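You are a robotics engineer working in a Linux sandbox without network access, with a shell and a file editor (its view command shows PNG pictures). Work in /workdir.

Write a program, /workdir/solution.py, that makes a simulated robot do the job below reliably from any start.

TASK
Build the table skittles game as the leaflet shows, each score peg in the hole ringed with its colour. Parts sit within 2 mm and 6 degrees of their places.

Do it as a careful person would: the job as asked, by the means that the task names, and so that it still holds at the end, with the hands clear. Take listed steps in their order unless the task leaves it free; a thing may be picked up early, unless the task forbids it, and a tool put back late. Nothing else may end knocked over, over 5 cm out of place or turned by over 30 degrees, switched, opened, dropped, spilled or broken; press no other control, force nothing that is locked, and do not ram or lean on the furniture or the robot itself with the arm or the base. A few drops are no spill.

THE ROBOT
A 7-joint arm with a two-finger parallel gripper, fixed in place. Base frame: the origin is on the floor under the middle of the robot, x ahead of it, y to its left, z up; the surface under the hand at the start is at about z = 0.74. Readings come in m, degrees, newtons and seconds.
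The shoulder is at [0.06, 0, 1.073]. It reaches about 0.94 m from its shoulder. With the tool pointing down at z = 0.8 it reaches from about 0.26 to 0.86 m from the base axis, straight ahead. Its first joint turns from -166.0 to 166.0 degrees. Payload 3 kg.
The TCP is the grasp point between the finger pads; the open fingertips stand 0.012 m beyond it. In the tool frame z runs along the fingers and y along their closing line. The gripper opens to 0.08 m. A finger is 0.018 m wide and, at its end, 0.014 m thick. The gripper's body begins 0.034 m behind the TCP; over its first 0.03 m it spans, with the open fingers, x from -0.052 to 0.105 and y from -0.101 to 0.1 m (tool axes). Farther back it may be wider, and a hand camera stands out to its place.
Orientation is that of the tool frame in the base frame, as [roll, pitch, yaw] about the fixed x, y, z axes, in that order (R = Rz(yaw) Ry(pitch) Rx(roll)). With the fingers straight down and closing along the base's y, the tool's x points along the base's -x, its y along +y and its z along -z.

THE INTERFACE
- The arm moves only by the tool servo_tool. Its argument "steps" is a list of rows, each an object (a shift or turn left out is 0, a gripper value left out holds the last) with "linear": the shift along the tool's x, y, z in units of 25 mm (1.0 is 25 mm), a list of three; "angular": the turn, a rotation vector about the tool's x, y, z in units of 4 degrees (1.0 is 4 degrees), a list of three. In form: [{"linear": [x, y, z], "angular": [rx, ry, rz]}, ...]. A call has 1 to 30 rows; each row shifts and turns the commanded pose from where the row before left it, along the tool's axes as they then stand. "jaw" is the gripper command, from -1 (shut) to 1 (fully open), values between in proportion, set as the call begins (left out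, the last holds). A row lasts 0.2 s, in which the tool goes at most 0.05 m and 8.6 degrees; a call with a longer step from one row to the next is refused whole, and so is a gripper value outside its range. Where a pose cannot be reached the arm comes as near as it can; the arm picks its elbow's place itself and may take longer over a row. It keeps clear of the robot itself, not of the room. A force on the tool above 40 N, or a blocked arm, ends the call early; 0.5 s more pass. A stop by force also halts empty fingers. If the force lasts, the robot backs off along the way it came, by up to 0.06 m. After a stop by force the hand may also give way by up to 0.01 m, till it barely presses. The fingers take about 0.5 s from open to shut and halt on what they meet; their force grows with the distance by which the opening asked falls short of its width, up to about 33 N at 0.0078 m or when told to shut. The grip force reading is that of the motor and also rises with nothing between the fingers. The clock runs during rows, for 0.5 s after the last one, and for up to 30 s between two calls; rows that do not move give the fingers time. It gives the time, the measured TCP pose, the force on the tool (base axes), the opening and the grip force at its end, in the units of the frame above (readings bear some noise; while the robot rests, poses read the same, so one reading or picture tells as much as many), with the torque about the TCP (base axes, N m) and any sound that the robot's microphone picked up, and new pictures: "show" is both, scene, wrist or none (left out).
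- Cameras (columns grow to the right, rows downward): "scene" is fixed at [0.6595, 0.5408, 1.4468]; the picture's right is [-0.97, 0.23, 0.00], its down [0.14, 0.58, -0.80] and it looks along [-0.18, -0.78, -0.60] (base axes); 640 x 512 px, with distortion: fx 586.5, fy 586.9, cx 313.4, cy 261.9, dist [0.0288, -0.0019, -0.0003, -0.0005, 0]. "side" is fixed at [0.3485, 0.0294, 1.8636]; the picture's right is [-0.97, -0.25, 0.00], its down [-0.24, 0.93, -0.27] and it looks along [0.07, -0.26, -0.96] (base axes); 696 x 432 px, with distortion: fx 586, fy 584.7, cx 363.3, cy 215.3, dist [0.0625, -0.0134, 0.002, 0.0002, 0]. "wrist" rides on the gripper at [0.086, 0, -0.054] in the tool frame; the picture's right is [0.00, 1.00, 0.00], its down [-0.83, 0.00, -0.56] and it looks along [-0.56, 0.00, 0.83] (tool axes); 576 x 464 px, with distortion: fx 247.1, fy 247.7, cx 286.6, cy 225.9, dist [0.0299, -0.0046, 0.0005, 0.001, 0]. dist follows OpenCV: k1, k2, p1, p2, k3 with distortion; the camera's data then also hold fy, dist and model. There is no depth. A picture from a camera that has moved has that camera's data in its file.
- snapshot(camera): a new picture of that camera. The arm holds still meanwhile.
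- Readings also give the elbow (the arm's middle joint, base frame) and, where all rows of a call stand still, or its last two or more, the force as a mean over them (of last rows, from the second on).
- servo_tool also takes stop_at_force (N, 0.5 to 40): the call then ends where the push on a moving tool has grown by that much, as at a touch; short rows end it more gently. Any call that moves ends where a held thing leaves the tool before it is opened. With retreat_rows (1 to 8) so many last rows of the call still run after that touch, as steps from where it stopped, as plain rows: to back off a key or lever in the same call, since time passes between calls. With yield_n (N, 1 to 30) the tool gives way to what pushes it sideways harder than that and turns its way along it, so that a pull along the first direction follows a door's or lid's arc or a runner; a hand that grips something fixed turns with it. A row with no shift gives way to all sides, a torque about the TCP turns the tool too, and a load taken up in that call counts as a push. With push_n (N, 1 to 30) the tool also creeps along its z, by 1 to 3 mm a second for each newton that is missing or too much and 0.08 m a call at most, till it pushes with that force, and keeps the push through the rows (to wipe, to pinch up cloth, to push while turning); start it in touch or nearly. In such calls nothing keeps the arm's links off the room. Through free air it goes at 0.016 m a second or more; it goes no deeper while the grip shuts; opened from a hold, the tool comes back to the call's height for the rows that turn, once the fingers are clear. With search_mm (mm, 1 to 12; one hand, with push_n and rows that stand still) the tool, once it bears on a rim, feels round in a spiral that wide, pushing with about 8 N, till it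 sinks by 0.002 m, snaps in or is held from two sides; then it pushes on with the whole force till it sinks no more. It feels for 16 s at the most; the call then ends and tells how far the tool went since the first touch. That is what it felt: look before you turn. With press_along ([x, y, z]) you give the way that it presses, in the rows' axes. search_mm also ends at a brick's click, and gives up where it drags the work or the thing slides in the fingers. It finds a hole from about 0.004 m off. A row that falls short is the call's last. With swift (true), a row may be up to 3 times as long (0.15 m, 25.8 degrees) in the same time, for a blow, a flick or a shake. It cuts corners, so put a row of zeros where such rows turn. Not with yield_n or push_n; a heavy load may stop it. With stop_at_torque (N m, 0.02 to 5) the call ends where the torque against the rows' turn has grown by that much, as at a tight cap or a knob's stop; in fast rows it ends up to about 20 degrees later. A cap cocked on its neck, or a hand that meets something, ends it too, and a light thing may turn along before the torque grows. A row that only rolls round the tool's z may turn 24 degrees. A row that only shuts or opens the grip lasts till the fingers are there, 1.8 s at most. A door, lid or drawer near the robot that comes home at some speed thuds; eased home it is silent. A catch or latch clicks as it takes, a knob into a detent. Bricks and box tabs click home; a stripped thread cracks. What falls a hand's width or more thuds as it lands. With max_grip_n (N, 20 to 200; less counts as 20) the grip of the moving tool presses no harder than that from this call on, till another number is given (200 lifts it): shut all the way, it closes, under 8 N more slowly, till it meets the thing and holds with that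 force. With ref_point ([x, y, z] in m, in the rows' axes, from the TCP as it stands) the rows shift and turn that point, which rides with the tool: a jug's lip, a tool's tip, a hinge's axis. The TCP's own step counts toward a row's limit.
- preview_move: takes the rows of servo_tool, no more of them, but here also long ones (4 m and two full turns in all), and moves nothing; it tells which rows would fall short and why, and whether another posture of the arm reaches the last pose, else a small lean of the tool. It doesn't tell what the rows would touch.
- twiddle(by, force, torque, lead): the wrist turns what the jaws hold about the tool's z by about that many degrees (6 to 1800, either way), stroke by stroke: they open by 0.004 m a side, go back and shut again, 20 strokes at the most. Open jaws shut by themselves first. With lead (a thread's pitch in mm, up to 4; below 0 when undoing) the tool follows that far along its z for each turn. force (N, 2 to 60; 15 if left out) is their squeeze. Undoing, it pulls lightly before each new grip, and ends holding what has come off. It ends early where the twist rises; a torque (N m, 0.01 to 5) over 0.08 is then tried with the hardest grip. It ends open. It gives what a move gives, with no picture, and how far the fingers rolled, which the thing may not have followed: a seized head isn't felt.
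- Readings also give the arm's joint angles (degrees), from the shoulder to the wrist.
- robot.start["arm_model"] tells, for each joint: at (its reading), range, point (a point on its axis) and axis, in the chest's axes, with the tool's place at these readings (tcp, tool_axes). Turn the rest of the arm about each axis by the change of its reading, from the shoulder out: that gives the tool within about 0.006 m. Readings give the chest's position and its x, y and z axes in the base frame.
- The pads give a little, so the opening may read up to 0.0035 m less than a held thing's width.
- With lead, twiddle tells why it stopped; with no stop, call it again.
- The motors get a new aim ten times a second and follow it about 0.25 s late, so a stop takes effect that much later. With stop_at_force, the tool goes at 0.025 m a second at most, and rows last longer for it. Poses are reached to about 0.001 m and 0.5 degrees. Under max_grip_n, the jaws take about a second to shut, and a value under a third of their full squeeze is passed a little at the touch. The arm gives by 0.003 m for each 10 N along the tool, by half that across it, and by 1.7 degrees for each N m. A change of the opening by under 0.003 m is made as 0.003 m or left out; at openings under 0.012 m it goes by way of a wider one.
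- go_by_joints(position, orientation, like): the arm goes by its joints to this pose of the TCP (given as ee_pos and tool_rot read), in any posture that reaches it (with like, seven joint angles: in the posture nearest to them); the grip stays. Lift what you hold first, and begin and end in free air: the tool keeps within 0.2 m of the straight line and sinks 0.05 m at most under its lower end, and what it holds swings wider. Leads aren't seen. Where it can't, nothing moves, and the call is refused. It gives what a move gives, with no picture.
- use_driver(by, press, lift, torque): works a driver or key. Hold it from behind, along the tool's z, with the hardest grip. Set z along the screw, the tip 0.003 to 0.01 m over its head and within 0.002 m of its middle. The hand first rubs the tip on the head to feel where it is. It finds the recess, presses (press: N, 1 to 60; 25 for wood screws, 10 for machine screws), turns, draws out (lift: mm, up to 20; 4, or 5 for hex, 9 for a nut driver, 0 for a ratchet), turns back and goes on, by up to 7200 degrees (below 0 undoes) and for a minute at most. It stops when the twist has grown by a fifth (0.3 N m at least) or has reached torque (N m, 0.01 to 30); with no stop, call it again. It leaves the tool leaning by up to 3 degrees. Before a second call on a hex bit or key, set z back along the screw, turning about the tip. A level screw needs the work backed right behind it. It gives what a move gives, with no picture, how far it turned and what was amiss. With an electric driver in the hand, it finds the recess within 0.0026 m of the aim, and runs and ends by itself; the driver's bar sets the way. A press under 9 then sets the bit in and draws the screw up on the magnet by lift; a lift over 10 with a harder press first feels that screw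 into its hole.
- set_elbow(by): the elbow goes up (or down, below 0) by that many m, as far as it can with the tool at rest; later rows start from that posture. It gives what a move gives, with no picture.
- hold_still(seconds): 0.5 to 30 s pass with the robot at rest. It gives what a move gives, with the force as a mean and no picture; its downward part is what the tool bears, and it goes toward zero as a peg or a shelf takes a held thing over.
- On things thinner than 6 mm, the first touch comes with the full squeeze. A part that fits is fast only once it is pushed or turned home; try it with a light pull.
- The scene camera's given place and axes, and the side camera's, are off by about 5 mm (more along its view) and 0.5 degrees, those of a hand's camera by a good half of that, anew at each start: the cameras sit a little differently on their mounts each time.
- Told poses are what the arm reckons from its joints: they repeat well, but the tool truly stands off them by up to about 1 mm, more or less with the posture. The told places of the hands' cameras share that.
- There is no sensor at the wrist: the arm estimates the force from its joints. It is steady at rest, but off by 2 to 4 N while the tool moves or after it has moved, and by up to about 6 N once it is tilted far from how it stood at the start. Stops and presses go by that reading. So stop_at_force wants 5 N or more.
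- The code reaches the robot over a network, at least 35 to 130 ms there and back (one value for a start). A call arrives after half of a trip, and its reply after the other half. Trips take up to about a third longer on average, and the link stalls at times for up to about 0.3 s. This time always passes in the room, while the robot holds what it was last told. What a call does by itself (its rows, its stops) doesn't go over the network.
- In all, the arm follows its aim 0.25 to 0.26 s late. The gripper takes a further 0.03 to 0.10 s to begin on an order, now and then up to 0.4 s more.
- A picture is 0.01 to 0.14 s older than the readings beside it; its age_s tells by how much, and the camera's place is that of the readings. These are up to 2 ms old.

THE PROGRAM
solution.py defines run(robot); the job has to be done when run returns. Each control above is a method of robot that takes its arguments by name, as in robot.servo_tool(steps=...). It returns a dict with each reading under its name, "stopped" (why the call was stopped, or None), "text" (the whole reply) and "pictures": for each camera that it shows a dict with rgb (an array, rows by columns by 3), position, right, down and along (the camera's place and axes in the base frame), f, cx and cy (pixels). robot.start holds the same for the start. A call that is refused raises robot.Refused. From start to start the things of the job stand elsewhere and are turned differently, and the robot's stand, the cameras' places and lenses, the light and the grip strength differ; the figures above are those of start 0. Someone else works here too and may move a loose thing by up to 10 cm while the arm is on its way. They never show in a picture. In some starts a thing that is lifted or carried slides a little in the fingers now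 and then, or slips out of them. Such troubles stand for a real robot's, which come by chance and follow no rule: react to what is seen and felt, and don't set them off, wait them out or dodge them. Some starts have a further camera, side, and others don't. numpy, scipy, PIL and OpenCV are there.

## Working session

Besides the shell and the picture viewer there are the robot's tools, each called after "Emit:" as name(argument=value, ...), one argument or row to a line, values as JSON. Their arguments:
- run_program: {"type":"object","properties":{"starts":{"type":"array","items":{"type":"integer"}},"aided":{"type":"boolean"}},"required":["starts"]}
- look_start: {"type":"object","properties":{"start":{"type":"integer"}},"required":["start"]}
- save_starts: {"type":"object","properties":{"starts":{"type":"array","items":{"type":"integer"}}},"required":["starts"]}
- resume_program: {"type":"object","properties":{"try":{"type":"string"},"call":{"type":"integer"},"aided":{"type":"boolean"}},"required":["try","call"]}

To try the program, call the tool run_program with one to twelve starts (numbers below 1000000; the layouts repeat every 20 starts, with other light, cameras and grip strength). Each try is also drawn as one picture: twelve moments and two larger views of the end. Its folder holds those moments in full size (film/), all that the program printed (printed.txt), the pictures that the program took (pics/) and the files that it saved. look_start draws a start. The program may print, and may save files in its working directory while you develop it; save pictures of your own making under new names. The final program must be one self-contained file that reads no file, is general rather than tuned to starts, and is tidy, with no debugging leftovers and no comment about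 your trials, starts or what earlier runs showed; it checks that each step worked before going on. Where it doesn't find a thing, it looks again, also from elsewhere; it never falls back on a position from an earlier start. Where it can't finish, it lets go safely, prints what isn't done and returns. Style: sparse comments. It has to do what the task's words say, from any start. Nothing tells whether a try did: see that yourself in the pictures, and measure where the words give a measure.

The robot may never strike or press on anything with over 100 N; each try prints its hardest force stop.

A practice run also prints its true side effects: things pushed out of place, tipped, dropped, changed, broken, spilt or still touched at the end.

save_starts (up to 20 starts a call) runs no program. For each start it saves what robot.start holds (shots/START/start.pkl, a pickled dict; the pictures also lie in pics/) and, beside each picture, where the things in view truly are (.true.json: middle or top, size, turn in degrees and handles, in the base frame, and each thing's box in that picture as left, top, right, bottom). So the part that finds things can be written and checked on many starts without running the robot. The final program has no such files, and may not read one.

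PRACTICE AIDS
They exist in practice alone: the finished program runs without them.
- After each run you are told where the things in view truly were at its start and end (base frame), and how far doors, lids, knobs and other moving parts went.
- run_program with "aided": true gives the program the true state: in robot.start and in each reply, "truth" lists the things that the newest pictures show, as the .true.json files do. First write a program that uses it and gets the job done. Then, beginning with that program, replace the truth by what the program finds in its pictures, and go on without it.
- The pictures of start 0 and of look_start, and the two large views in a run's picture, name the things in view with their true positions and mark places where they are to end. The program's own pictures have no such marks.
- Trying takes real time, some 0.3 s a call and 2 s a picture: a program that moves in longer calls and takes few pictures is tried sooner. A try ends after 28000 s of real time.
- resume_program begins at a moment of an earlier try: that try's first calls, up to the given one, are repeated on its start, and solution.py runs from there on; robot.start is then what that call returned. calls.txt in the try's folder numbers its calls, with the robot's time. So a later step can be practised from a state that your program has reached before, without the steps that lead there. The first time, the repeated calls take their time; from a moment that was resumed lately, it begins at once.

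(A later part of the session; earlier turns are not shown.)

```bash
cd /workdir; ls; ls dev dev/src; wc -l dev/src/*; cat dev/mk.sh; cat dev/src/a_geom.py dev/src/b_shapes.py
```

```text
__pycache__
dev
pics
runs
shots
solution.py
start0
surv
v
dev:
cal0.pkl
col.pkl
exp0.py
head0.py
lib.py
m1.py
m2.py
m3.py
m4.py
mk.sh
src
src_old
t_board.py
t_case.py
t_col.py
t_col2.py
t_col3.py
t_col4.py
t_col5.py
t_det.py
t_det2.py
t_fix.py
t_fix2.py
t_ik.py
t_lens.py
t_like.py
t_like2.py
t_log.py
t_look.py
t_plan.py
t_prof.py
t_prof2.py
t_rec.py
t_sheet.py
t_sheet2.py
tri.py
x_common.py
x_p1.py
x_p2.py
x_p3.py
x_survey.py

dev/src:
a_geom.py
b_shapes.py
c_view.py
d_parts.py
e_arm.py
f_plan.py
g_job.py
  123 dev/src/a_geom.py
  233 dev/src/b_shapes.py
  280 dev/src/c_view.py
  249 dev/src/d_parts.py
  198 dev/src/e_arm.py
  253 dev/src/f_plan.py
   36 dev/src/g_job.py
 1372 total
#!/bin/bash
cd /workdir/dev; cat src/[a-y]_*.py ${1:-src/z_run.py} > ../solution.py; python3 -m py_compile ../solution.py && date
"""Builds the table skittles game in the order of its leaflet.

Lengths are in mm and angles in degrees. Poses are 4x4 matrices in the bench frame, which has its
origin on the table top under the middle of the board as first seen, x along the board, z up.
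"""
import itertools
from collections import Counter, namedtuple

import cv2
import numpy as np
from numpy.linalg import inv, norm
from scipy import ndimage
from scipy.spatial import cKDTree
from scipy.spatial.transform import Rotation

X, Y, Z = np.eye(3)


class Trouble(Exception):
    """A step did not go as planned."""


# ---------------------------------------------------------------- geometry

def unit(v):
    v = np.asarray(v, float)
    return v / np.maximum(norm(v, axis=-1, keepdims=True), 1e-12)


def pose(place, axes=np.eye(3)):
    T = np.eye(4)
    T[:3, :3], T[:3, 3] = axes, place
    return T


def shift(x=0.0, y=0.0, z=0.0):
    return pose((x, y, z))


def motion(v):
    """The pose given by a shift and a rotation vector."""
    return pose(v[:3], cv2.Rodrigues(np.radians(np.asarray(v[3:6], float)))[0])


def spin(axis, angle):
    return motion(np.r_[0, 0, 0, np.asarray(axis, float) * angle])


def twist(T):
    """The inverse of motion."""
    return np.r_[T[:3, 3], Rotation.from_matrix(T[:3, :3]).as_rotvec(degrees=True)]


def apply(T, points):
    return np.asarray(points, float) @ T[:3, :3].T + T[:3, 3]


def angle(a, b):
    return np.degrees(np.arccos(np.clip(unit(a) @ unit(b), -1, 1)))


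def heading(v):
    return np.degrees(np.arctan2(v[1], v[0]))


def bearing(degrees):
    return np.array([np.cos(np.radians(degrees)), np.sin(np.radians(degrees)), 0])


def wrap(degrees, period=360):
    return (degrees + period / 2) % period - period / 2


def frame_of(place, z, y):
    """The pose with this z axis and its y axis as near to y as can be."""
    z = unit(z)
    x = unit(np.cross(y, z))
    return pose(place, np.c_[x, np.cross(z, x), z])


def swing(a, b):
    """The shortest turn that takes direction a to direction b."""
    axis = np.cross(a, b)
    if norm(axis) < 1e-9:
        axis = np.cross(a, X if abs(unit(a)[0]) < 0.9 else Y)
    return spin(unit(axis), angle(a, b))


def about(point, T):
    """The turn T made about this point."""
    return pose(point) @ T @ pose(-np.asarray(point))


def blend(A, B, share):
    T = A @ motion(twist(inv(A) @ B) * share)
    T[:3, 3] = A[:3, 3] + (B[:3, 3] - A[:3, 3]) * share
    return T


def corners(low, high):
    return np.array(list(itertools.product(*zip(low, high))), float)


def box_distance(points, low, high):
    """Signed distance of points from a box."""
    d = np.maximum(np.subtract(low, points), np.subtract(points, high))
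    return norm(np.maximum(d, 0), axis=-1) + np.minimum(d.max(-1), 0)


def box_skin(low, high, step):
    ticks = [np.linspace(a, b, int(np.ceil((b - a) / step)) + 1) for a, b in zip(low, high)]
    grid = np.stack(np.meshgrid(*ticks, indexing="ij"), -1).reshape(-1, 3)
    return grid[box_distance(grid, low, high) > -1e-6]


def box_edges(low, high, step):
    skin = box_skin(low, high, step)
    return skin[(np.isclose(skin, low) | np.isclose(skin, high)).sum(1) > 1]


def ramp(value, low, high):
    return np.clip((value - low) / (high - low), 0, 1)


# ---------------------------------------------------------------- shapes

class Shape:
    """A rigid shape. Its contour is a set of points, each with the direction across the edge."""

    def unhidden(self, points, eye):
        steps = np.r_[1.5, 2.5, np.arange(4, 60, 2.5)]
        rays = points[:, None] + unit(eye - points)[:, None] * steps[:, None]
        return self.depth(rays).max(1) < 0.15

    def outline(self, eye):
        """The edges seen from eye: points, directions across them, and which are silhouette."""
        points, across, rim = self.edges(eye)
        keep = self.unhidden(points, eye)
        return points[keep], across[keep], rim[keep]


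def facing_edges(points, first, second, eye):
    """For edges between two faces: which are seen, the direction across, which are silhouette."""
    sight = unit(eye - points)
    a, b = (first * sight).sum(1), (second * sight).sum(1)
    across = unit(np.cross(np.cross(first, second), sight))
    across *= np.where((across * (first + second)).sum(1) < 0, -1, 1)[:, None]
    return (a > 0) | (b > 0), across, (a > 0) != (b > 0)


class Turned(Shape):
    """A shape turned on a lathe about z; the profile lists (radius, height) from the foot up."""
    round = True
    symmetries = [spin(Z, t) for t in range(0, 360, 15)]

    def __init__(self, profile, bands=()):
        self.profile = p = np.array(profile, float)
        self.height, self.radius = p[-1, 1], p[:, 0].max()
        self.middle = np.array([0, 0, self.height / 2])
        side = unit(np.c_[np.diff(p[:, 1]), -np.diff(p[:, 0])])
        flank = []
        for a, b, n in zip(p, p[1:], side):
            count = max(1, round(norm(b - a) / 2))
            flank += [np.r_[a + (b - a) * (i + 0.5) / count, n] for i in range(count)]
        self.flank = np.array(flank)
        normals = np.vstack([[0, -1], side, [0, 1]])
        rings = []
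        for (r, z), a, b in zip(p, normals, normals[1:]):
            if a[0] * b[1] - a[1] * b[0] > 0.02 and r > 1:
                for t in np.linspace(0, 360, int(r * 3) + 4, endpoint=False):
                    e = bearing(t)
                    rings.append([e * r + Z * z, e * a[0] + Z * a[1], e * b[0] + Z * b[1],
                                  X * (z in bands)])
        self.rings = np.array(rings).transpose(1, 0, 2)
        spokes = np.array([bearing(t) for t in range(0, 360, 30)])
        rows = np.vstack([self.flank[::2, :2], p])
        self.skin = np.vstack([spokes * r + Z * z for r, z in rows])
        self.hulls = [np.vstack([spokes * r + Z * z for r, z in p[i:i + 2]])
                      for i in range(len(p) - 1)]

    def depth(self, points):
        z = points[..., 2]
        r = np.interp(z, self.profile[:, 1], self.profile[:, 0])
        inside = r - np.hypot(points[..., 0], points[..., 1])
        return np.minimum(inside, np.minimum(z, self.height - z))

    def edges(self, eye):
        r, z, out, up = self.flank.T
        cos = (r * out + up * (z - eye[2])) / np.maximum(out * np.hypot(*eye[:2]), 1e-9)
        seen = np.tile(abs(cos) < 1, 2)
        t = np.arccos(np.clip(cos, -1, 1))
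        t = np.arctan2(eye[1], eye[0]) + np.r_[t, -t]
        r, z, out, up = np.tile(self.flank.T, 2)
        points = np.c_[r * np.cos(t), r * np.sin(t), z][seen]
        normals = np.c_[out * np.cos(t), out * np.sin(t), up][seen]
        ring, first, second, painted = self.rings
        shown, across, rim = facing_edges(ring, first, second, eye)
        keep = rim | (shown & (painted[:, 0] > 0))
        return (np.vstack([points, ring[keep]]), np.vstack([normals, across[keep]]),
                np.r_[np.ones(len(points), bool), rim[keep]])


class Block(Shape):
    """A box standing on z = 0, with bevelled edges and with boxes cut out of it."""
    round = False

    def __init__(self, size, step, bevel=0.0, cuts=()):
        self.size = np.array(size, float)
        self.low, self.high = self.size * [-0.5, -0.5, 0], self.size * [0.5, 0.5, 1]
        self.height, self.middle = size[2], np.array([0, 0, size[2] / 2])
        self.cuts, self.bevel = cuts, 0
        self.symmetries = [np.eye(4)] + [about(self.middle, spin(a, 180)) for a in (X, Y, Z) if not cuts]
        self.skin = box_skin(self.low, self.high, 4.5)
        self.hulls = [corners(self.low, self.high)]
        found = []
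        planes = [sorted({v[k] for box in [(self.low, self.high), *cuts] for v in box})
                  for k in range(3)]
        for k, (i, j) in enumerate([(1, 2), (0, 2), (0, 1)]):
            count = max(4, round(self.size[k] / step))
            for a, b in itertools.product(planes[i], planes[j]):
                line = np.zeros((count, 3))
                line[:, i], line[:, j] = a, b
                line[:, k] = np.linspace(self.low[k] + 1.5, self.high[k] - 1.5, count)
                outward = [(np.eye(3)[i] * s, np.eye(3)[j] * t) for s in (1, -1) for t in (1, -1)]
                solid = np.array([self.depth(line - 0.1 * (u + v)) > 0 for u, v in outward])
                for n in np.flatnonzero(solid.sum(0) == 1):
                    found.append([line[n], *outward[solid[:, n].argmax()]])
        points, first, second = np.array(found).transpose(1, 0, 2)
        if bevel:
            slant = unit(first + second)
            points = np.vstack([points - bevel * second, points - bevel * first])
            first, second = np.vstack([first, second]), np.vstack([slant, slant])
        self.creases, self.bevel = (points, first, second), bevel

    def depth(self, points):
        def into(low, high, bevel=0):
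            d = np.minimum(points - low, high - points)
            x, y, z = d[..., 0], d[..., 1], d[..., 2]
            inside = np.minimum(np.minimum(x, y), z)
            if bevel:
                corner = np.minimum(np.minimum(x + y, y + z), x + z)
                inside = np.minimum(inside, (corner - bevel) / 2 ** 0.5)
            return inside
        inside = into(self.low, self.high, self.bevel)
        for low, high in self.cuts:
            inside = np.minimum(inside, -into(np.array(low), np.array(high)))
        return inside

    def edges(self, eye):
        shown, across, rim = facing_edges(*self.creases, eye)
        keep = rim if self.bevel else shown
        return self.creases[0][keep], across[keep], rim[keep]


MAT_TOP, BOARD_TOP = 9.0, 27.0
TABLE = (-560, -225, -30), (600, 260, 0)
MAT = (-400, -185, 0), (400, 125, MAT_TOP)
SIDE_BOARDS = [((455, 135, 0), (650, 500, 18)), ((-650, 135, 0), (-455, 500, 18))]
HOLDER = (175, 45, 0), (345, 75, 23)
RACK = [((x - 7, -163, 0), (x + 7, -11, 20)) for x in (-320, -220)]
CLOTH = (525, -130, 0), (620, 135, 25)
LEAFLET = (-210, 0, 0), (210, 25, 305)
LEAFLET_LEAN = spin(X, -29)
SOCKETS = [(105 * a, 80 * b) for a, b in ((-1, 1), (1, 1), (-1, -1), (1, -1))]
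RINGED = {"blue peg": (-78, 56), "red peg": (-78, -56)}
TOP_HOLE = (-66, 0)
SPOTS = [(25 + 27 * (i + j), 27 * (i - j)) for i in (-1, 0, 1) for j in (-1, 0, 1)]


class Board(Shape):
    """The marks on the board's face; across each, the picture grows brighter."""
    middle = np.array([0, 0, BOARD_TOP])
    low, high = np.array([-124, -99, MAT_TOP]), np.array([124, 99, BOARD_TOP])
    hulls = [corners(low, high)]
    skin = box_skin(low, high, 6)

    def __init__(self):
        discs = [(TOP_HOLE, 4.25, 14)]
        for x, y in RINGED.values():
            discs += [((x, y), 8.5, 24)] + [((x + 13 * i, y), 3.2, 10) for i in (1, 2, 3)]
        marks = [(np.r_[c, BOARD_TOP] + bearing(t) * r, bearing(t))
                 for c, r, n in discs for t in np.linspace(0, 360, n, endpoint=False)]
        marks += [(np.r_[c, BOARD_TOP] + bearing(t) * 11.2 + bearing(t + 90) * s, bearing(t))
                  for c in SOCKETS for t in (0, 90, 180, 270) for s in np.linspace(-9, 9, 7)]
        self.points, self.across = np.array(marks).transpose(1, 0, 2)

    def outline(self, eye):
        tangent = np.cross(Z, self.across)
        across = unit(np.cross(tangent, eye - self.points))
        return self.points, across, np.zeros(len(across), bool)


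def skittle(height):
    return Turned([(7.5, 0), (8, 0.6), (8, 4), (10, 0.33 * height), (5.2, 0.67 * height),
                   (7.5, 0.81 * height), (7.5, height - 3.8), (4, height)])


PEG = Turned([(2.2, 0), (3, 1), (3, 9.99), (5, 10), (6, 11), (6, 49), (4, 51)])
TOP = Turned([(0.6, 0), (4, 3.7), (4, 11.5), (17, 18.7), (17, 22.5), (5, 27.5), (5, 50.9), (3.6, 52.3)],
             bands=(22.5,))
POST = Block((22, 22, 48), 2.5, cuts=[((5, -4.2, 10), (12, 4.2, 49)), ((-4.2, 5, 10), (4.2, 12, 49))])
BOARD = Board()

# Each kind of part: how many, its shape, its material, and the tilts at which it can rest.
Kind = namedtuple("Kind", "count shape tint rests")
KINDS = {
    "long rail": Kind(2, Block((199, 8, 28), 3.5, bevel=0.8), "rail", (0, 90)),
    "short rail": Kind(2, Block((149, 8, 28), 3.5, bevel=0.8), "rail", (0, 90)),
    "post": Kind(4, POST, "post", (0, 90)),
    "king": Kind(1, skittle(73.5), "king", (0, 93.2)),
    "skittle": Kind(8, skittle(62), "ivory", (0, 93.8)),
    "blue peg": Kind(1, PEG, "blue", (0, 90)),
    "red peg": Kind(1, PEG, "red", (0, 90)),
    "top": Kind(1, TOP, "beech", (0, 49, 113)),
}

# Where each part belongs on the board and how deep it goes in, in the order of the leaflet.
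Seat = namedtuple("Seat", "name pose depth")
SEATS = [
    *(Seat("post", shift(*s, 17) @ spin(Z, t), 10) for s, t in zip(SOCKETS, (-90, 180, 0, 90))),
    *(Seat("long rail", shift(0, y, BOARD_TOP), 38) for y in (80, -80)),
    *(Seat("short rail", shift(x, 0, BOARD_TOP) @ spin(Z, 90), 38) for x in (-105, 105)),
    Seat("king", shift(*SPOTS[4], 24), 3),
    *(Seat("skittle", shift(*s, 24), 3) for s in sorted(SPOTS[:4] + SPOTS[5:], key=lambda s: -s[1])),
    *(Seat(name, shift(*hole, 17), 10) for name, hole in RINGED.items()),
    Seat("top", shift(*TOP_HOLE, 16), 11),
]


def over(points, low, high):
    return ((points[..., :2] > low[:2]) & (points[..., :2] < high[:2])).all(-1)


def ground(points, board):
    """The height of what things rest on at these places."""
    on_board = over(apply(inv(board), points), BOARD.low, BOARD.high)
    return np.where(on_board, BOARD_TOP, over(points, *MAT) * MAT_TOP)


def resting(shape, x, y, level, turn):
    """The pose of a shape turned so, with its middle over x, y and its lowest point at level."""
    T = turn @ pose(-shape.middle)
    return shift(x, y, level - apply(T, shape.skin)[:, 2].min()) @ T


def hand_boxes(width):
    """The hand as boxes in the tool frame: six for the fingers, then body, camera and wrist."""
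    w = width / 2
    finger = [((-9.2, w, -7.5), (9.2, w + 14.3, 11.5)), ((-10, w + 3, -15), (10, w + 21, -5)),
              ((-10.7, w + 9, -34), (10.7, w + 26.5, -13))]
    mirrored = [((a[0], -b[1], a[2]), (b[0], -a[1], b[2])) for a, b in finger]
    return np.array(finger + mirrored + [
        ((-19, -102, -110), (19, 102, -34)), ((-53, -16, -81), (-19, 16, -44)),
        ((80, -14, -82), (98, 14, -49)), ((19, -14, -98), (108, 14, -62)),
        ((-45, -45, -260), (45, 45, -105))], float)
```

```bash
cd /workdir; cat dev/src/c_view.py
```

```text
# ---------------------------------------------------------------- pictures

# Light, hue and warmth of each material as against the mat, from shade to full light.
COLOURS = {
    "mat": [(-1.5, 0.01, 0.02), (0.3, 0, -0.01)],
    "table": [(-0.3, 0.1, 0.33), (0.3, 0.08, 0.22), (0.55, 0.062, 0.14), (1, 0.052, 0.11)],
    "paper": [(0.3, 0.01, 0.07), (1, 0.01, 0.06)],
    "board": [(-0.4, -0.04, 0.46), (0.45, -0.03, 0.3), (0.65, -0.015, 0.22), (1, -0.01, 0.19)],
    "beech": [(-0.5, 0.01, 0.66), (0.4, -0.01, 0.46), (0.8, -0.01, 0.32)],
    "post": [(-2.4, 0.3, 0.84), (-1.1, 0.17, 0.77), (-0.1, 0.15, 0.53), (0.15, 0.15, 0.48)],
    "rail": [(-0.95, 0.2, 0.97), (-0.45, 0.16, 0.92), (0.2, 0.1, 0.71), (0.65, 0.06, 0.56)],
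    "ivory": [(-0.4, 0.012, 0.37), (0.3, 0.01, 0.31), (0.6, 0.01, 0.2), (1, 0.015, 0.15)],
    "king": [(-1.7, 0.8, 1.52), (-0.8, 0.62, 1.45), (-0.2, 0.56, 1.17), (0.25, 0.46, 0.88)],
    "red": [(-1.2, 1.32, 1.75), (-0.7, 1.24, 1.59), (0.2, 0.72, 0.78)],
    "blue": [(-1.1, 0.17, -1.2), (-0.35, 0.17, -1.12), (0.25, 0.11, -0.82)],
    "green": [(-1.2, -0.74, -0.23), (0.3, -0.45, -0.11)],
}
ALIKE = {("ivory", "board"): 0.1, ("ivory", "paper"): 0.3, ("beech", "board"): 0.5, ("paper", "mat"): 0}
TINTS = sorted({kind.tint for kind in KINDS.values()})


def told_camera(picture):
    axes = np.c_[picture["right"], picture["down"], picture["along"]]
    return pose(np.array(picture["position"]) * 1000, Rotation.from_matrix(axes).as_matrix())


def sample(image, uv, border=cv2.BORDER_REPLICATE, how=cv2.INTER_LINEAR):
    """The image's values at a 2-d array of pixel places."""
    uv = np.clip(uv, -3000, 3000).astype(np.float32)
    return cv2.remap(image, uv, None, how, borderMode=border)


class View:
    """A picture and where it was taken from."""

    def __init__(self, picture, camera, tool=None, width=0.0, lighting=None):
        self.lighting, self.colours, self.inverse = lighting, None, inv(camera)
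        self.picture, self.camera, self.tool, self.width = picture, camera, tool, width
        self.rgb = np.asarray(picture["rgb"], np.float32) / 255
        self.free = np.zeros(self.rgb.shape[:2], np.uint8)
        self.free[3:-3, 3:-3] = 1
        if tool is not None:
            boxes = hand_boxes(width)[:7]
            boxes[6, 0, 2] = -50
            for low, high in boxes:
                self.paint(self.free, apply(tool, corners(low - 0.7, high + 0.7)), 0)

    @property
    def eye(self):
        return self.camera[:3, 3]

    def corrected(self, frame, mount, lighting):
        """The same picture after corrections to the bench frame and the camera's mount."""
        return View(self.picture, inv(frame) @ self.camera @ mount, inv(frame) @ self.tool, self.width, lighting)

    def lens(self, q):
        """Pixel places of points given in the camera's frame."""
        p = self.picture
        k1, k2, p1, p2, k3 = map(float, p.get("dist", np.zeros(5)))
        depth = np.maximum(q[..., 2], 1)
        x, y = q[..., 0] / depth, q[..., 1] / depth
        r = np.minimum(x * x + y * y, 3)
        gain = 1 + r * (k1 + r * (k2 + r * k3))
        xy = np.clip(x * y, -3, 3)
        u = x * gain + 2 * p1 * xy + p2 * (r + 2 * np.minimum(x * x, 3))
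        v = y * gain + 2 * p2 * xy + p1 * (r + 2 * np.minimum(y * y, 3))
        return np.stack([u * p["f"] + p["cx"], v * p.get("fy", p["f"]) + p["cy"]], -1)

    def pixels(self, points):
        camera = self.camera.astype(points.dtype) if points.dtype == np.float32 else self.camera
        return self.lens((points - camera[:3, 3]) @ camera[:3, :3])

    def paint(self, image, points, value):
        """Fills the convex hull of the points' images."""
        uv = np.clip(self.pixels(points), -3000, 3000)
        hull = cv2.convexHull(np.round(uv * 8).astype(np.int32))
        cv2.fillConvexPoly(image, hull, value, shift=3)

    def at(self, image, uv):
        flat = np.reshape(uv, (-1, 1, 2))
        if not len(flat):
            return np.zeros(uv.shape[:-1] + image.shape[2:], image.dtype)
        how = cv2.INTER_NEAREST if image.dtype == np.uint8 else cv2.INTER_LINEAR
        values = sample(image, uv if uv.ndim == 3 else flat, cv2.BORDER_CONSTANT, how)
        return values.reshape(uv.shape[:-1] + image.shape[2:])

    def mat_colour(self):
        """The mat's colour in this picture, or None where too little of it shows."""
        x, y = np.meshgrid(np.arange(MAT[0][0] + 9, MAT[1][0], 9), np.arange(MAT[0][1] + 9, MAT[1][1], 9))
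        points = np.stack([x, y, np.full_like(x, MAT_TOP)], -1).astype(float)
        uv = self.pixels(points)
        rgb = self.at(self.rgb, uv)[(self.at(self.free, uv) > 0) & ((abs(x) > 135) | (y < -110))]
        rgb = rgb[rgb[:, 0] < rgb[:, 1] * 1.1]
        return np.median(rgb, 0) if len(rgb) > 60 else None

    def tones(self, grey):
        """Light, hue and warmth of each pixel as against the mat's usual colour."""
        mat = self.mat_colour()
        if mat is not None:
            grey = grey * np.clip(mat[1] / grey[1], 0.7, 1.4)
        r, g, b = cv2.split(np.log((cv2.GaussianBlur(self.rgb, (0, 0), 0.8) + 0.03) / np.float32(grey + 0.03)))
        return (r + g + b) / 3, r - 2 * g + b, r - b

    def likeness(self, tint):
        """For each pixel, how surely it shows this material (0 to 255)."""
        if self.colours is None:
            grey, cast = self.lighting
            light, hue, warmth = self.tones(grey)
            hue, warmth = (v - float(c) * ramp(light, -0.4, 0.4) for v, c in zip((hue, warmth), cast))
            step = np.clip((light + 3) * 50, 0, 255).astype(np.uint8)
            level = np.arange(256) / 50 - 3
            blown = ramp(np.maximum(self.rgb[..., 0], self.rgb[..., 2]), 0.95, 1) * 0.06
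            match = {}
            for name, knots in COLOURS.items():
                lights, hues, warmths = np.array(knots).T
                h, w = np.interp(level, lights, hues), np.interp(level, lights, warmths)
                beyond = (level - np.clip(level, lights[0], lights[-1])) / 0.15
                loose = 0.018 + 0.1 * abs(h) + 0.02 * abs(w) + 0.03 * np.maximum(-level - 0.5, 0)
                h, w, beyond, loose, wide = (cv2.LUT(step, np.float32(v)) for v in
                                             (h, w, beyond, loose, 0.05 + 0.08 * abs(w)))
                miss = ((hue - h) / (loose + blown)) ** 2 + ((warmth - w) / (wide + blown * 2)) ** 2
                match[name] = cv2.pow(1 + (miss + beyond ** 2) / 8, -5)
            self.colours = {}
            for name in [*TINTS, "paper", "green"]:
                rivals = [m * ALIKE.get((name, n), 1) for n, m in match.items() if n != name]
                share = match[name] / (match[name] + np.max(rivals, 0) + 0.003)
                self.colours[name] = (share * 255).astype(np.uint8)
            # The top is beech with a green band; the holder and the rack are beech too.
            wood, limit = self.colours["beech"], np.full_like(self.free, 255)
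            band = np.minimum(self.colours.pop("green"), cv2.dilate(wood, np.ones((7, 7), np.uint8)))
            for low, high in [HOLDER, *RACK]:
                self.paint(limit, corners(np.subtract(low, 1.5), np.add(high, 1.5)), 100)
            self.colours["beech"] = np.minimum(np.maximum(wood, band), limit)
        return self.colours[tint]

    def clear_of(self, place, others):
        """Where the picture is covered neither by the hand nor by things nearer than place."""
        free = self.free.copy()
        limit = norm(place - self.eye)
        for shape, T in others:
            middle = apply(T, shape.middle)
            if norm(middle - self.eye) < limit and (middle - self.eye) @ self.camera[:3, 2] > 20:
                for hull in shape.hulls:
                    self.paint(free, apply(T, hull), 0)
        return cv2.erode(free, np.ones((3, 3), np.uint8))


def read_lighting(views, board):
    """The mat's colour, and the cast in hue and warmth that the light gives to the board."""
    grey = np.median([c for c in map(View.mat_colour, views) if c is not None], 0)
    face = apply(board, BOARD.skin[BOARD.skin[:, 2] == BOARD_TOP] * [0.9, 0.9, 1])
    light, hue, warmth = np.vstack([
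        view.at(np.dstack(view.tones(grey)), view.pixels(face))[view.at(view.free, view.pixels(face)) > 0]
        for view in views]).T
    lights, hues, warmths = np.array(COLOURS["board"]).T
    return grey, np.median([hue - np.interp(light, lights, hues), warmth - np.interp(light, lights, warmths)], 1)


def edge_profiles(view, uv, normal, reach, polarity):
    """How strong an edge lies at each offset along the normals."""
    offsets = np.arange(-reach - 2, reach + 2.01, 0.25)
    along = normal[:, ::-1] * [1, -1]
    line = uv[:, None] + normal[:, None] * offsets[:, None]
    colour = sum(sample(view.rgb, line + along[:, None] * k, how=cv2.INTER_CUBIC)
                 for k in (-0.8, 0, 0.8)) / 3
    slope = ndimage.gaussian_filter1d(colour, 2.0, axis=1, order=1) * 4
    if polarity is None:
        strength = np.maximum(slope[..., 1], 0) * 1.7
    else:
        grey = slope.mean(-1, keepdims=True)
        strength = norm(grey + (slope - grey) * 2, axis=-1)
    return offsets, strength, line


def fit(shape, views, placed, sigma, reaches, masks=None, tint=None):
    """Fits a shape's edges to pictures.

    placed(x, view) is the shape's pose in the camera's frame; sigma is the prior spread of x.
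    Returns x and, for each view, the share of edge points that found an edge and their number.
    """
    sigma = np.asarray(sigma, float)
    x = np.zeros(len(sigma))
    masks = masks or [view.free for view in views]
    for reach in reaches:
        slopes, strengths, owner = [], [], []
        for k, (view, mask) in enumerate(zip(views, masks)):
            T = placed(x, view)
            points, across, rim = shape.outline(inv(T)[:3, 3])
            uv = view.lens(apply(T, points))
            keep = view.at(mask, uv) > 0
            if not keep.any():
                continue
            points, across, rim, uv = points[keep], across[keep], rim[keep], uv[keep]
            sight = points - inv(T)[:3, 3]
            along = view.lens(apply(T, points + 0.05 * unit(np.cross(sight, across)))) - uv
            normal = unit(along[:, ::-1] * [1, -1])
            outward = view.lens(apply(T, points + 0.05 * across)) - uv
            normal *= np.sign((normal * outward).sum(1) + 1e-12)[:, None]
            moved = [view.lens(apply(placed(x + d, view), points)) for d in np.eye(len(x)) * 0.01]
            slopes.append(np.stack([((m - uv) * normal).sum(1) * 100 for m in moved], 1))
            offsets, strength, line = edge_profiles(view, uv, normal, reach, tint)
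            if tint is not None:
                like = view.at(view.likeness(tint), line) / 255
                inner, outer = np.roll(like, 6, 1), np.roll(like, -6, 1)
                gate = (0.15 + 0.85 * inner) * (1 - 0.6 * outer)
                strength = strength * np.where(rim[:, None], gate, np.maximum(inner, outer) * 0.7 + 0.1)
            strengths.append(strength)
            owner.append(np.full(len(uv), k))
        if not slopes:
            return x, np.zeros(len(views)), np.zeros(len(views))
        J, S, owner = np.vstack(slopes), np.vstack(strengths), np.concatenate(owner)
        before, peak, after = S[:, 7:-9], S[:, 8:-8], S[:, 9:-7]
        where = offsets[8:-8] + 0.125 * np.clip(
            (before - after) / np.minimum(before - 2 * peak + after, -1e-9), -1, 1)
        worth = np.where((peak >= before) & (peak > after), peak / (peak + 0.04), 0)
        step, rows = np.zeros(len(x)), np.arange(len(J))
        for spread in reach * np.array([0.7, 0.5, 0.35, 0.25, 0.2]):
            miss = where - (J @ step)[:, None]
            vote = worth / (1 + (miss / spread) ** 2)
            best = vote.argmax(1)
            weight = vote[rows, best] * worth[rows, best] / (1 + (miss[rows, best] / spread) ** 2)
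            weight = weight / (0.35 * max(reach, 1.5)) ** 2
            step = np.linalg.solve(J.T @ (J * weight[:, None]) + np.diag(sigma ** -2),
                                   J.T @ (weight * where[rows, best]) - x / sigma ** 2)
        x = x + step
    met = (ramp(worth, 0.12, 0.35) * (abs(where - (J @ step)[:, None]) < 0.7)).max(1)
    count = np.bincount(owner, minlength=len(views))
    return x, np.bincount(owner, met, len(views)) / np.maximum(count, 1), count


def ground_map(view, centre, half, step, height):
    """The picture as seen from straight above, at this height."""
    ticks = np.arange(-half, half + step / 2, step)
    x, y = np.meshgrid(centre[0] + ticks, centre[1] + ticks)
    uv = view.pixels(np.stack([x, y, np.full_like(x, height)], -1))
    return sample(view.rgb, uv), view.at(view.free, uv)


def board_pattern(step, yaw):
    """Brightness and redness of the board from above, turned by yaw."""
    fine = np.full((361, 361, 2), (0.3, 0), np.float32)
    fine[81:280, 56:305] = 0.85, 0
    for x, y in SOCKETS:
        fine[169 + y:192 + y, 169 + x:192 + x, 0] = 0.4
    for (x, y), redness in zip(RINGED.values(), (-1, 1)):
        cv2.circle(fine, (180 + x, 180 + y), 8, (0.35, redness), -1)
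        for i in range(4):
            cv2.circle(fine, (180 + x + 13 * i, 180 + y), 3, (0.1, 0), -1)
    mask = np.zeros((361, 361, 1), np.float32)
    mask[63:298, 32:329] = 1
    half = int(185 / step)
    M = cv2.getRotationMatrix2D((180, 180), -yaw, 1 / step)
    M[:, 2] += half - 180
    fine = np.dstack([cv2.GaussianBlur(fine, (0, 0), step * 0.6), mask])
    return cv2.warpAffine(fine, M, (2 * half + 1,) * 2)


def spot_board(view, centre, half, height, step):
    """The likeliest pose of the board within half of centre, and how well it matches."""
    rgb, free = ground_map(view, centre, half + 185, step, height)
    grey = rgb.mean(-1)
    grey = np.where(free > 0, grey, grey[free > 0].mean() if free.any() else 0).astype(np.float32)
    redness = (rgb[..., 0] - rgb[..., 1:].max(-1)).clip(0) - (rgb[..., 2] - rgb[..., 0]).clip(0)
    redness = (redness - cv2.blur(redness, (int(60 / step),) * 2)) * free

    def match(yaw):
        light, red, mask = cv2.split(board_pattern(step, yaw))
        light = (light - (light * mask).sum() / mask.sum()) * mask
        mean, power, cross, rings = (cv2.matchTemplate(a, b, cv2.TM_CCORR) for a, b in (
            (grey, mask), (grey * grey, mask), (grey, light), (redness, red)))
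        spread = np.sqrt(np.maximum(power - mean ** 2 / mask.sum(), mask.sum() * 0.01))
        score = cross / spread / norm(light) + np.clip(rings / abs(red).sum(), -0.2, 0.2)
        row, column = np.unravel_index(score.argmax(), score.shape)
        return score[row, column], yaw, (np.array([column, row]) - (len(score) - 1) / 2) * step

    best = max(map(match, range(0, 360, 6)), key=lambda m: m[0])
    score, yaw, offset = max(map(match, best[1] + np.arange(-4, 5)), key=lambda m: m[0])
    return pose(np.r_[centre[:2] + offset, height - BOARD_TOP]) @ spin(Z, yaw), score
```

```bash
cd /workdir; cat dev/src/d_parts.py
```

```text
# ---------------------------------------------------------------- finding the parts

class Part:
    def __init__(self, name, T):
        self.name, self.pose = name, T
        _, self.shape, self.tint, self.rests = KINDS[name]
        self.quality = 0.0
        self.seat = None  # its index in SEATS, once it is there
        self.looks = []  # close pictures of it where it now is
        self.failed = []  # tool poses from which it could not be taken

    @property
    def middle(self):
        return apply(self.pose, self.shape.middle)

    @property
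    def skin(self):
        return apply(self.pose, self.shape.skin)

    @property
    def tilt(self):
        """How far it is tipped from standing as it does in the game."""
        return min(angle((self.pose @ S)[:3, 2], Z) for S in self.shape.symmetries[:4])

    def apart(self, T):
        """How far its surface would move on going to the pose T."""
        points = self.shape.middle * [[0], [2]] if self.shape.round else self.shape.hulls[0]
        return min(norm(apply(T @ S, points) - apply(self.pose, points), axis=1).max()
                   for S in self.shape.symmetries[:4])

    def overlaps(self, other):
        core = (self.shape.skin - self.shape.middle) * 0.8 + self.shape.middle
        inside = other.shape.depth(apply(inv(other.pose) @ self.pose, core)) > 0
        return inside.mean() > 0.1 or norm(self.middle - other.middle) < 8

    def masks(self, views, others):
        return [v.clear_of(self.middle, [(p.shape, p.pose) for p in others if p is not self])
                for v in views]

    def cover(self, view, mask):
        """How much of the part's place shows its colour, and how much of that place is in view."""
        core = self.shape.skin[::3]
        core = core - unit((core - self.shape.middle) * [1, 1, 0.5]) * 2
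        uv = view.pixels(apply(self.pose, core))
        seen = view.at(mask, uv) > 0
        return view.at(view.likeness(self.tint), uv)[seen].sum() / 255 / max(seen.sum(), 1), seen.mean()

    def best_views(self, views, count):
        """Near views that show the part from differing sides."""
        views = [v for v in views if (v.at(v.free, v.pixels(self.skin[::7])) > 0).mean() > 0.6]
        worth = np.array([1 / norm(v.eye - self.middle) for v in views])
        rays = np.array([unit(v.eye - self.middle) for v in views])
        chosen = []
        for _ in range(min(count, len(views))):
            k = worth.argmax()
            chosen.append(views[k])
            worth *= 0.5 + 0.5 * ramp(norm(rays - rays[k], axis=1), 0, 0.6)
            worth[k] = 0
        return chosen

    def refit(self, views, sigma, reaches, others=(), axes=None):
        """Fits the pose to the views; sigma is the prior spread along and about the axes."""
        T, masks = self.pose, self.masks(views, others)
        axes = pose(self.middle) if axes is None else axes
        free, back = np.flatnonzero(sigma), inv(axes) @ T

        def moved(x):
            return axes @ motion(np.bincount(free, x, 6)) @ back

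        x, met, count = fit(self.shape, views, lambda x, v: v.inverse @ moved(x),
                            np.array(sigma)[free], reaches, masks, self.tint)
        self.pose = moved(x)
        cover = np.array([self.cover(v, m)[0] for v, m in zip(views, masks)])
        self.quality = (met * cover) @ count / max(count.sum(), 40)
        self.met = met @ count / max(count.sum(), 1)  # DEV
        return self.quality

    def converge(self, views, others, board):
        """Fits a roughly known pose, starting afresh from poses nearby while the fit is poor."""
        views, first = self.best_views(views, 5), self.pose
        middle = self.middle
        starts = [(0, 0, 0), (0, 0, 30), (0, 0, -30)] + [(*bearing(t)[:2] * 7, 0) for t in range(0, 360, 60)]
        best = -1, first
        for k, (dx, dy, yaw) in enumerate(starts):
            turn = spin(Z, yaw * 20 / np.ptp(self.shape.skin[:, 0]) if self.tint == "rail" else yaw)
            lift = ground(middle + [dx, dy, 0], board) - ground(middle, board)
            self.pose = shift(dx, dy, lift) @ about(middle, turn) @ first
            self.refit(views, (5, 5, 2.5, 4, 4, 5), (5, 3, 2), others)
            best = max(best, (self.quality, self.pose), key=lambda b: b[0])
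            if best[0] > 0.55 or (k == 2 and best[0] < 0.12):
                break
        self.quality, self.pose = best

    def settle(self, slack=2.0):
        """Puts the part exactly into the resting pose that it is near, if there is one."""
        if self.shape.round:
            facing = spin(Z, heading(self.pose[:3, 2]) + 90)
            self.pose = pose(self.pose[:3, 3]) @ facing @ spin(X, self.tilt)
            turn = facing @ spin(X, min(self.rests, key=lambda t: abs(t - self.tilt)))
        else:
            up = max(np.vstack([self.pose[:3, :3].T, -self.pose[:3, :3].T]), key=lambda a: a[2])
            turn = swing(up, Z) @ pose((0, 0, 0), self.pose[:3, :3])
        T = resting(self.shape, *self.middle[:2], 0, turn)
        lift = self.middle[2] - apply(T, self.shape.middle)[2]
        if self.apart(shift(z=lift) @ T) < slack:
            level = min((0, MAT_TOP, BOARD_TOP), key=lambda z: abs(z - lift))
            self.pose = shift(z=level if abs(level - lift) < slack else lift) @ T

    def find_grooves(self, views, others=()):
        """Turns a post's pose to put its grooves where they show. Returns how sure that is."""
        contrast, weight = np.zeros((2, len(GROOVE_PROBES)))
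        for view, mask in zip(views, self.masks(views, others)):
            light = np.log(view.rgb[..., :2].mean(-1) + 0.03)
            for k, (points, normal) in enumerate(GROOVE_PROBES):
                points = apply(self.pose, points)
                facing = unit(view.eye - points[0, 0]) @ self.pose[:3, :3] @ normal
                uv = view.pixels(points)
                if facing > 0.25 and view.at(mask, uv).all():
                    mouth, *beside = np.median(view.at(light, uv), axis=1)
                    w = (facing * 250 / norm(view.eye - self.middle)) ** 2
                    contrast[k] += w * min(abs(mouth - np.array(beside)).min(), 0.5)
                    weight[k] += w
        sign = (contrast - 0.2 * weight) / np.maximum(weight, 0.6)
        scores = [sign @ [POST.depth(apply(inv(T), points[0, 0] - normal)) < 0
                          for points, normal in GROOVE_PROBES] for T in POST_TURNS]
        self.pose = self.pose @ POST_TURNS[np.argmax(scores)]
        return np.diff(np.sort(scores))[-1]


POST_TURNS = [about(POST.middle, spin(X, flip) @ spin(Z, yaw))
              for flip in (0, 180) for yaw in (0, 90, 180, 270)]


def groove_probes():
    """Places on a post where a groove may open, each with two places beside it and its normal."""
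    patches = [([(11, 0, z) for z in (3, 4.5, 6)], X), ([(11, 0, z) for z in (42, 43.5, 45)], X),
               ([(11, 0, z) for z in (18, 24, 30)], X),
               ([(x, 0, 48) for x in (7.5, 8, 8.5)], Z), ([(x, 0, 0) for x in (7.5, 8, 8.5)], -Z)]
    return [(apply(T, np.array(line) + Y * np.array([0, -7.6, 7.6])[:, None, None]), T[:3, :3] @ normal)
            for T in POST_TURNS[:4] for line, normal in patches]


GROOVE_PROBES = groove_probes()


def spot_leaflet(views):
    """The pose of the leaflet's sheet from its lower edge, or None if it is not near the mat."""
    total, weight = 0, 0
    x, y = np.meshgrid(np.arange(-450, 450, 3.0), np.arange(128, 420, 3.0))
    for view in views:
        uv = view.pixels(np.stack([x, y, np.full_like(x, 3)], -1))
        total = total + view.at(view.likeness("paper") * view.free, uv) / 255
        weight = weight + view.at(view.free, uv)
    paper = np.float32(total / np.maximum(weight, 1))
    grid = np.stack([*np.meshgrid(*[np.arange(-240, 241, 3.0)] * 2), np.zeros((161, 161))], -1)
    best = 0.15, None
    for yaw in range(-30, 31):
        u, v, _ = np.moveaxis(apply(spin(Z, -yaw), grid), -1, 0)
        inside = (abs(u) < LEAFLET[1][0]) & (v > 0) & (v < 15)
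        beside = (abs(u) < LEAFLET[1][0] + 25) & (abs(v) < 15) & ~inside
        score = cv2.filter2D(paper, -1, np.float32(inside / inside.sum() - beside / beside.sum()),
                             borderType=cv2.BORDER_CONSTANT)
        k = np.unravel_index(score.argmax(), score.shape)
        if score[k] > best[0]:
            best = score[k], shift(x[k], y[k]) @ spin(Z, yaw) @ LEAFLET_LEAN
    spot_leaflet.score = best[0]  # DEV
    return best[1]


def evidence(views, points):
    """For each material, how well all views agree on it at each height over a grid of points."""
    total = np.zeros((len(LAYERS), *points.shape[:2], 8), np.float32)
    for view in views:
        planes = [view.likeness(tint) * view.free for tint in TINTS] + [view.free * 255]
        planes = np.dstack(planes[:4]), np.dstack(planes[4:])
        for k, z in enumerate(LAYERS):
            layer = np.float32(points + Z * z)
            uv = view.pixels(layer)
            nearness = 1 / (((layer - np.float32(view.eye)) ** 2).sum(-1, keepdims=True) / 9e4 + 0.5)
            for half, image in enumerate(planes):
                total[k, ..., 4 * half:4 * half + 4] += sample(image, uv, cv2.BORDER_CONSTANT) * nearness
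    share = ramp(total[..., :7] / (total[..., 7:] + 10), 0.3, 0.85) * ramp(total[..., 7:], 100, 300)
    return {tint: np.ascontiguousarray(share[..., k]) for k, tint in enumerate(TINTS)}


GRID, LAYER = 3.0, 4.5
LAYERS = np.arange(LAYER / 2, 104, LAYER)


def likely_poses(shape, tilt, points, level, volume):
    """Where a shape resting at this tilt best fills the evidence, with none of it beside."""
    length = np.ptp(shape.skin, axis=0).max()
    half = int(length / 2 / GRID + 4)
    ticks = np.arange(-half, half + 1) * GRID
    grid = np.stack(np.meshgrid(LAYERS[:16], ticks, ticks, indexing="ij")[::-1], -1)
    areas = []
    for base in np.unique(level):
        layers = volume[int(base / LAYER):]
        filled = np.nonzero((level == base) & (layers.max(0) > 0.3))
        if len(filled[0]):
            areas.append((base, layers, tuple(slice(max(v.min() - half, 0), v.max() + half + 1) for v in filled)))
    best, yaws = np.zeros((2, *level.shape), np.float32)
    span = (360 if tilt else 1) if shape.round else 90 if shape is POST and not tilt else 180
    for yaw in np.arange(0, span, 4 if length > 100 else 15):
        depth = shape.depth(apply(inv(resting(shape, 0, 0, 0, spin(Z, yaw) @ spin(X, tilt))), grid))
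        inside = depth > 0.5
        beside = (depth < -3.5) & (depth > -9) & inside.any((1, 2))[:, None, None]
        kernel = np.float32(inside / inside.sum() - beside / beside.sum())
        for base, layers, box in areas:
            score = sum(cv2.filter2D(layer[box], -1, k, borderType=cv2.BORDER_CONSTANT)
                        for layer, k in zip(layers, kernel) if k.any()) * (level[box] == base)
            yaws[box][score > best[box]] = yaw
            best[box] = np.maximum(best[box], score)
    peaks = sorted(zip(*np.nonzero((best == ndimage.maximum_filter(best, 7)) & (best > 0.15))),
                   key=lambda p: -best[p])
    return [resting(shape, *points[p][:2], level[p], spin(Z, yaws[p]) @ spin(X, tilt)) for p in peaks]


def detect(views, wanted, low, high, bench, known):
    """Finds up to the wanted number of each kind between low and high, apart from those known."""
    x, y = np.meshgrid(np.arange(low[0], high[0], GRID), np.arange(low[1], high[1], GRID))
    points = np.stack([x, y, np.zeros_like(x)], -1)
    volumes, level = evidence(views, points), ground(points, bench.board)
    room = np.all([box_distance(points, *box) > 3 for box in SIDE_BOARDS], axis=0)
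    if bench.leaflet is not None:
        room &= box_distance(apply(inv(bench.leaflet), points), (-215, -5, -20), (215, 400, 400)) > 0
    found = list(known)
    for name, count in wanted.items():
        _, shape, tint, rests = KINDS[name]
        choice = []
        for tilt in rests:
            parts = [Part(name, T) for T in likely_poses(shape, tilt, points, level, volumes[tint] * room)]
            choice += [p for p in parts if not any(map(p.overlaps, found))][:count + 3]
        for part in choice:
            part.converge(views, found, bench.board)
        for part in sorted(choice, key=lambda p: -p.quality):
            if count and part.quality > 0.15 and not any(map(part.overlaps, found)):
                found.append(part)
                count -= 1
        detect.log = getattr(detect, "log", [])[-200:] + choice  # DEV
    for part in found[len(known):]:
        near = part.best_views(views, 7)
        if part.name == "post":
            part.sure = part.find_grooves(near, found)
        part.refit(near, (3, 3, 2, 4, 4, 4), (3, 2, 1.5), found)
        part.settle()
    return found[len(known):]
```

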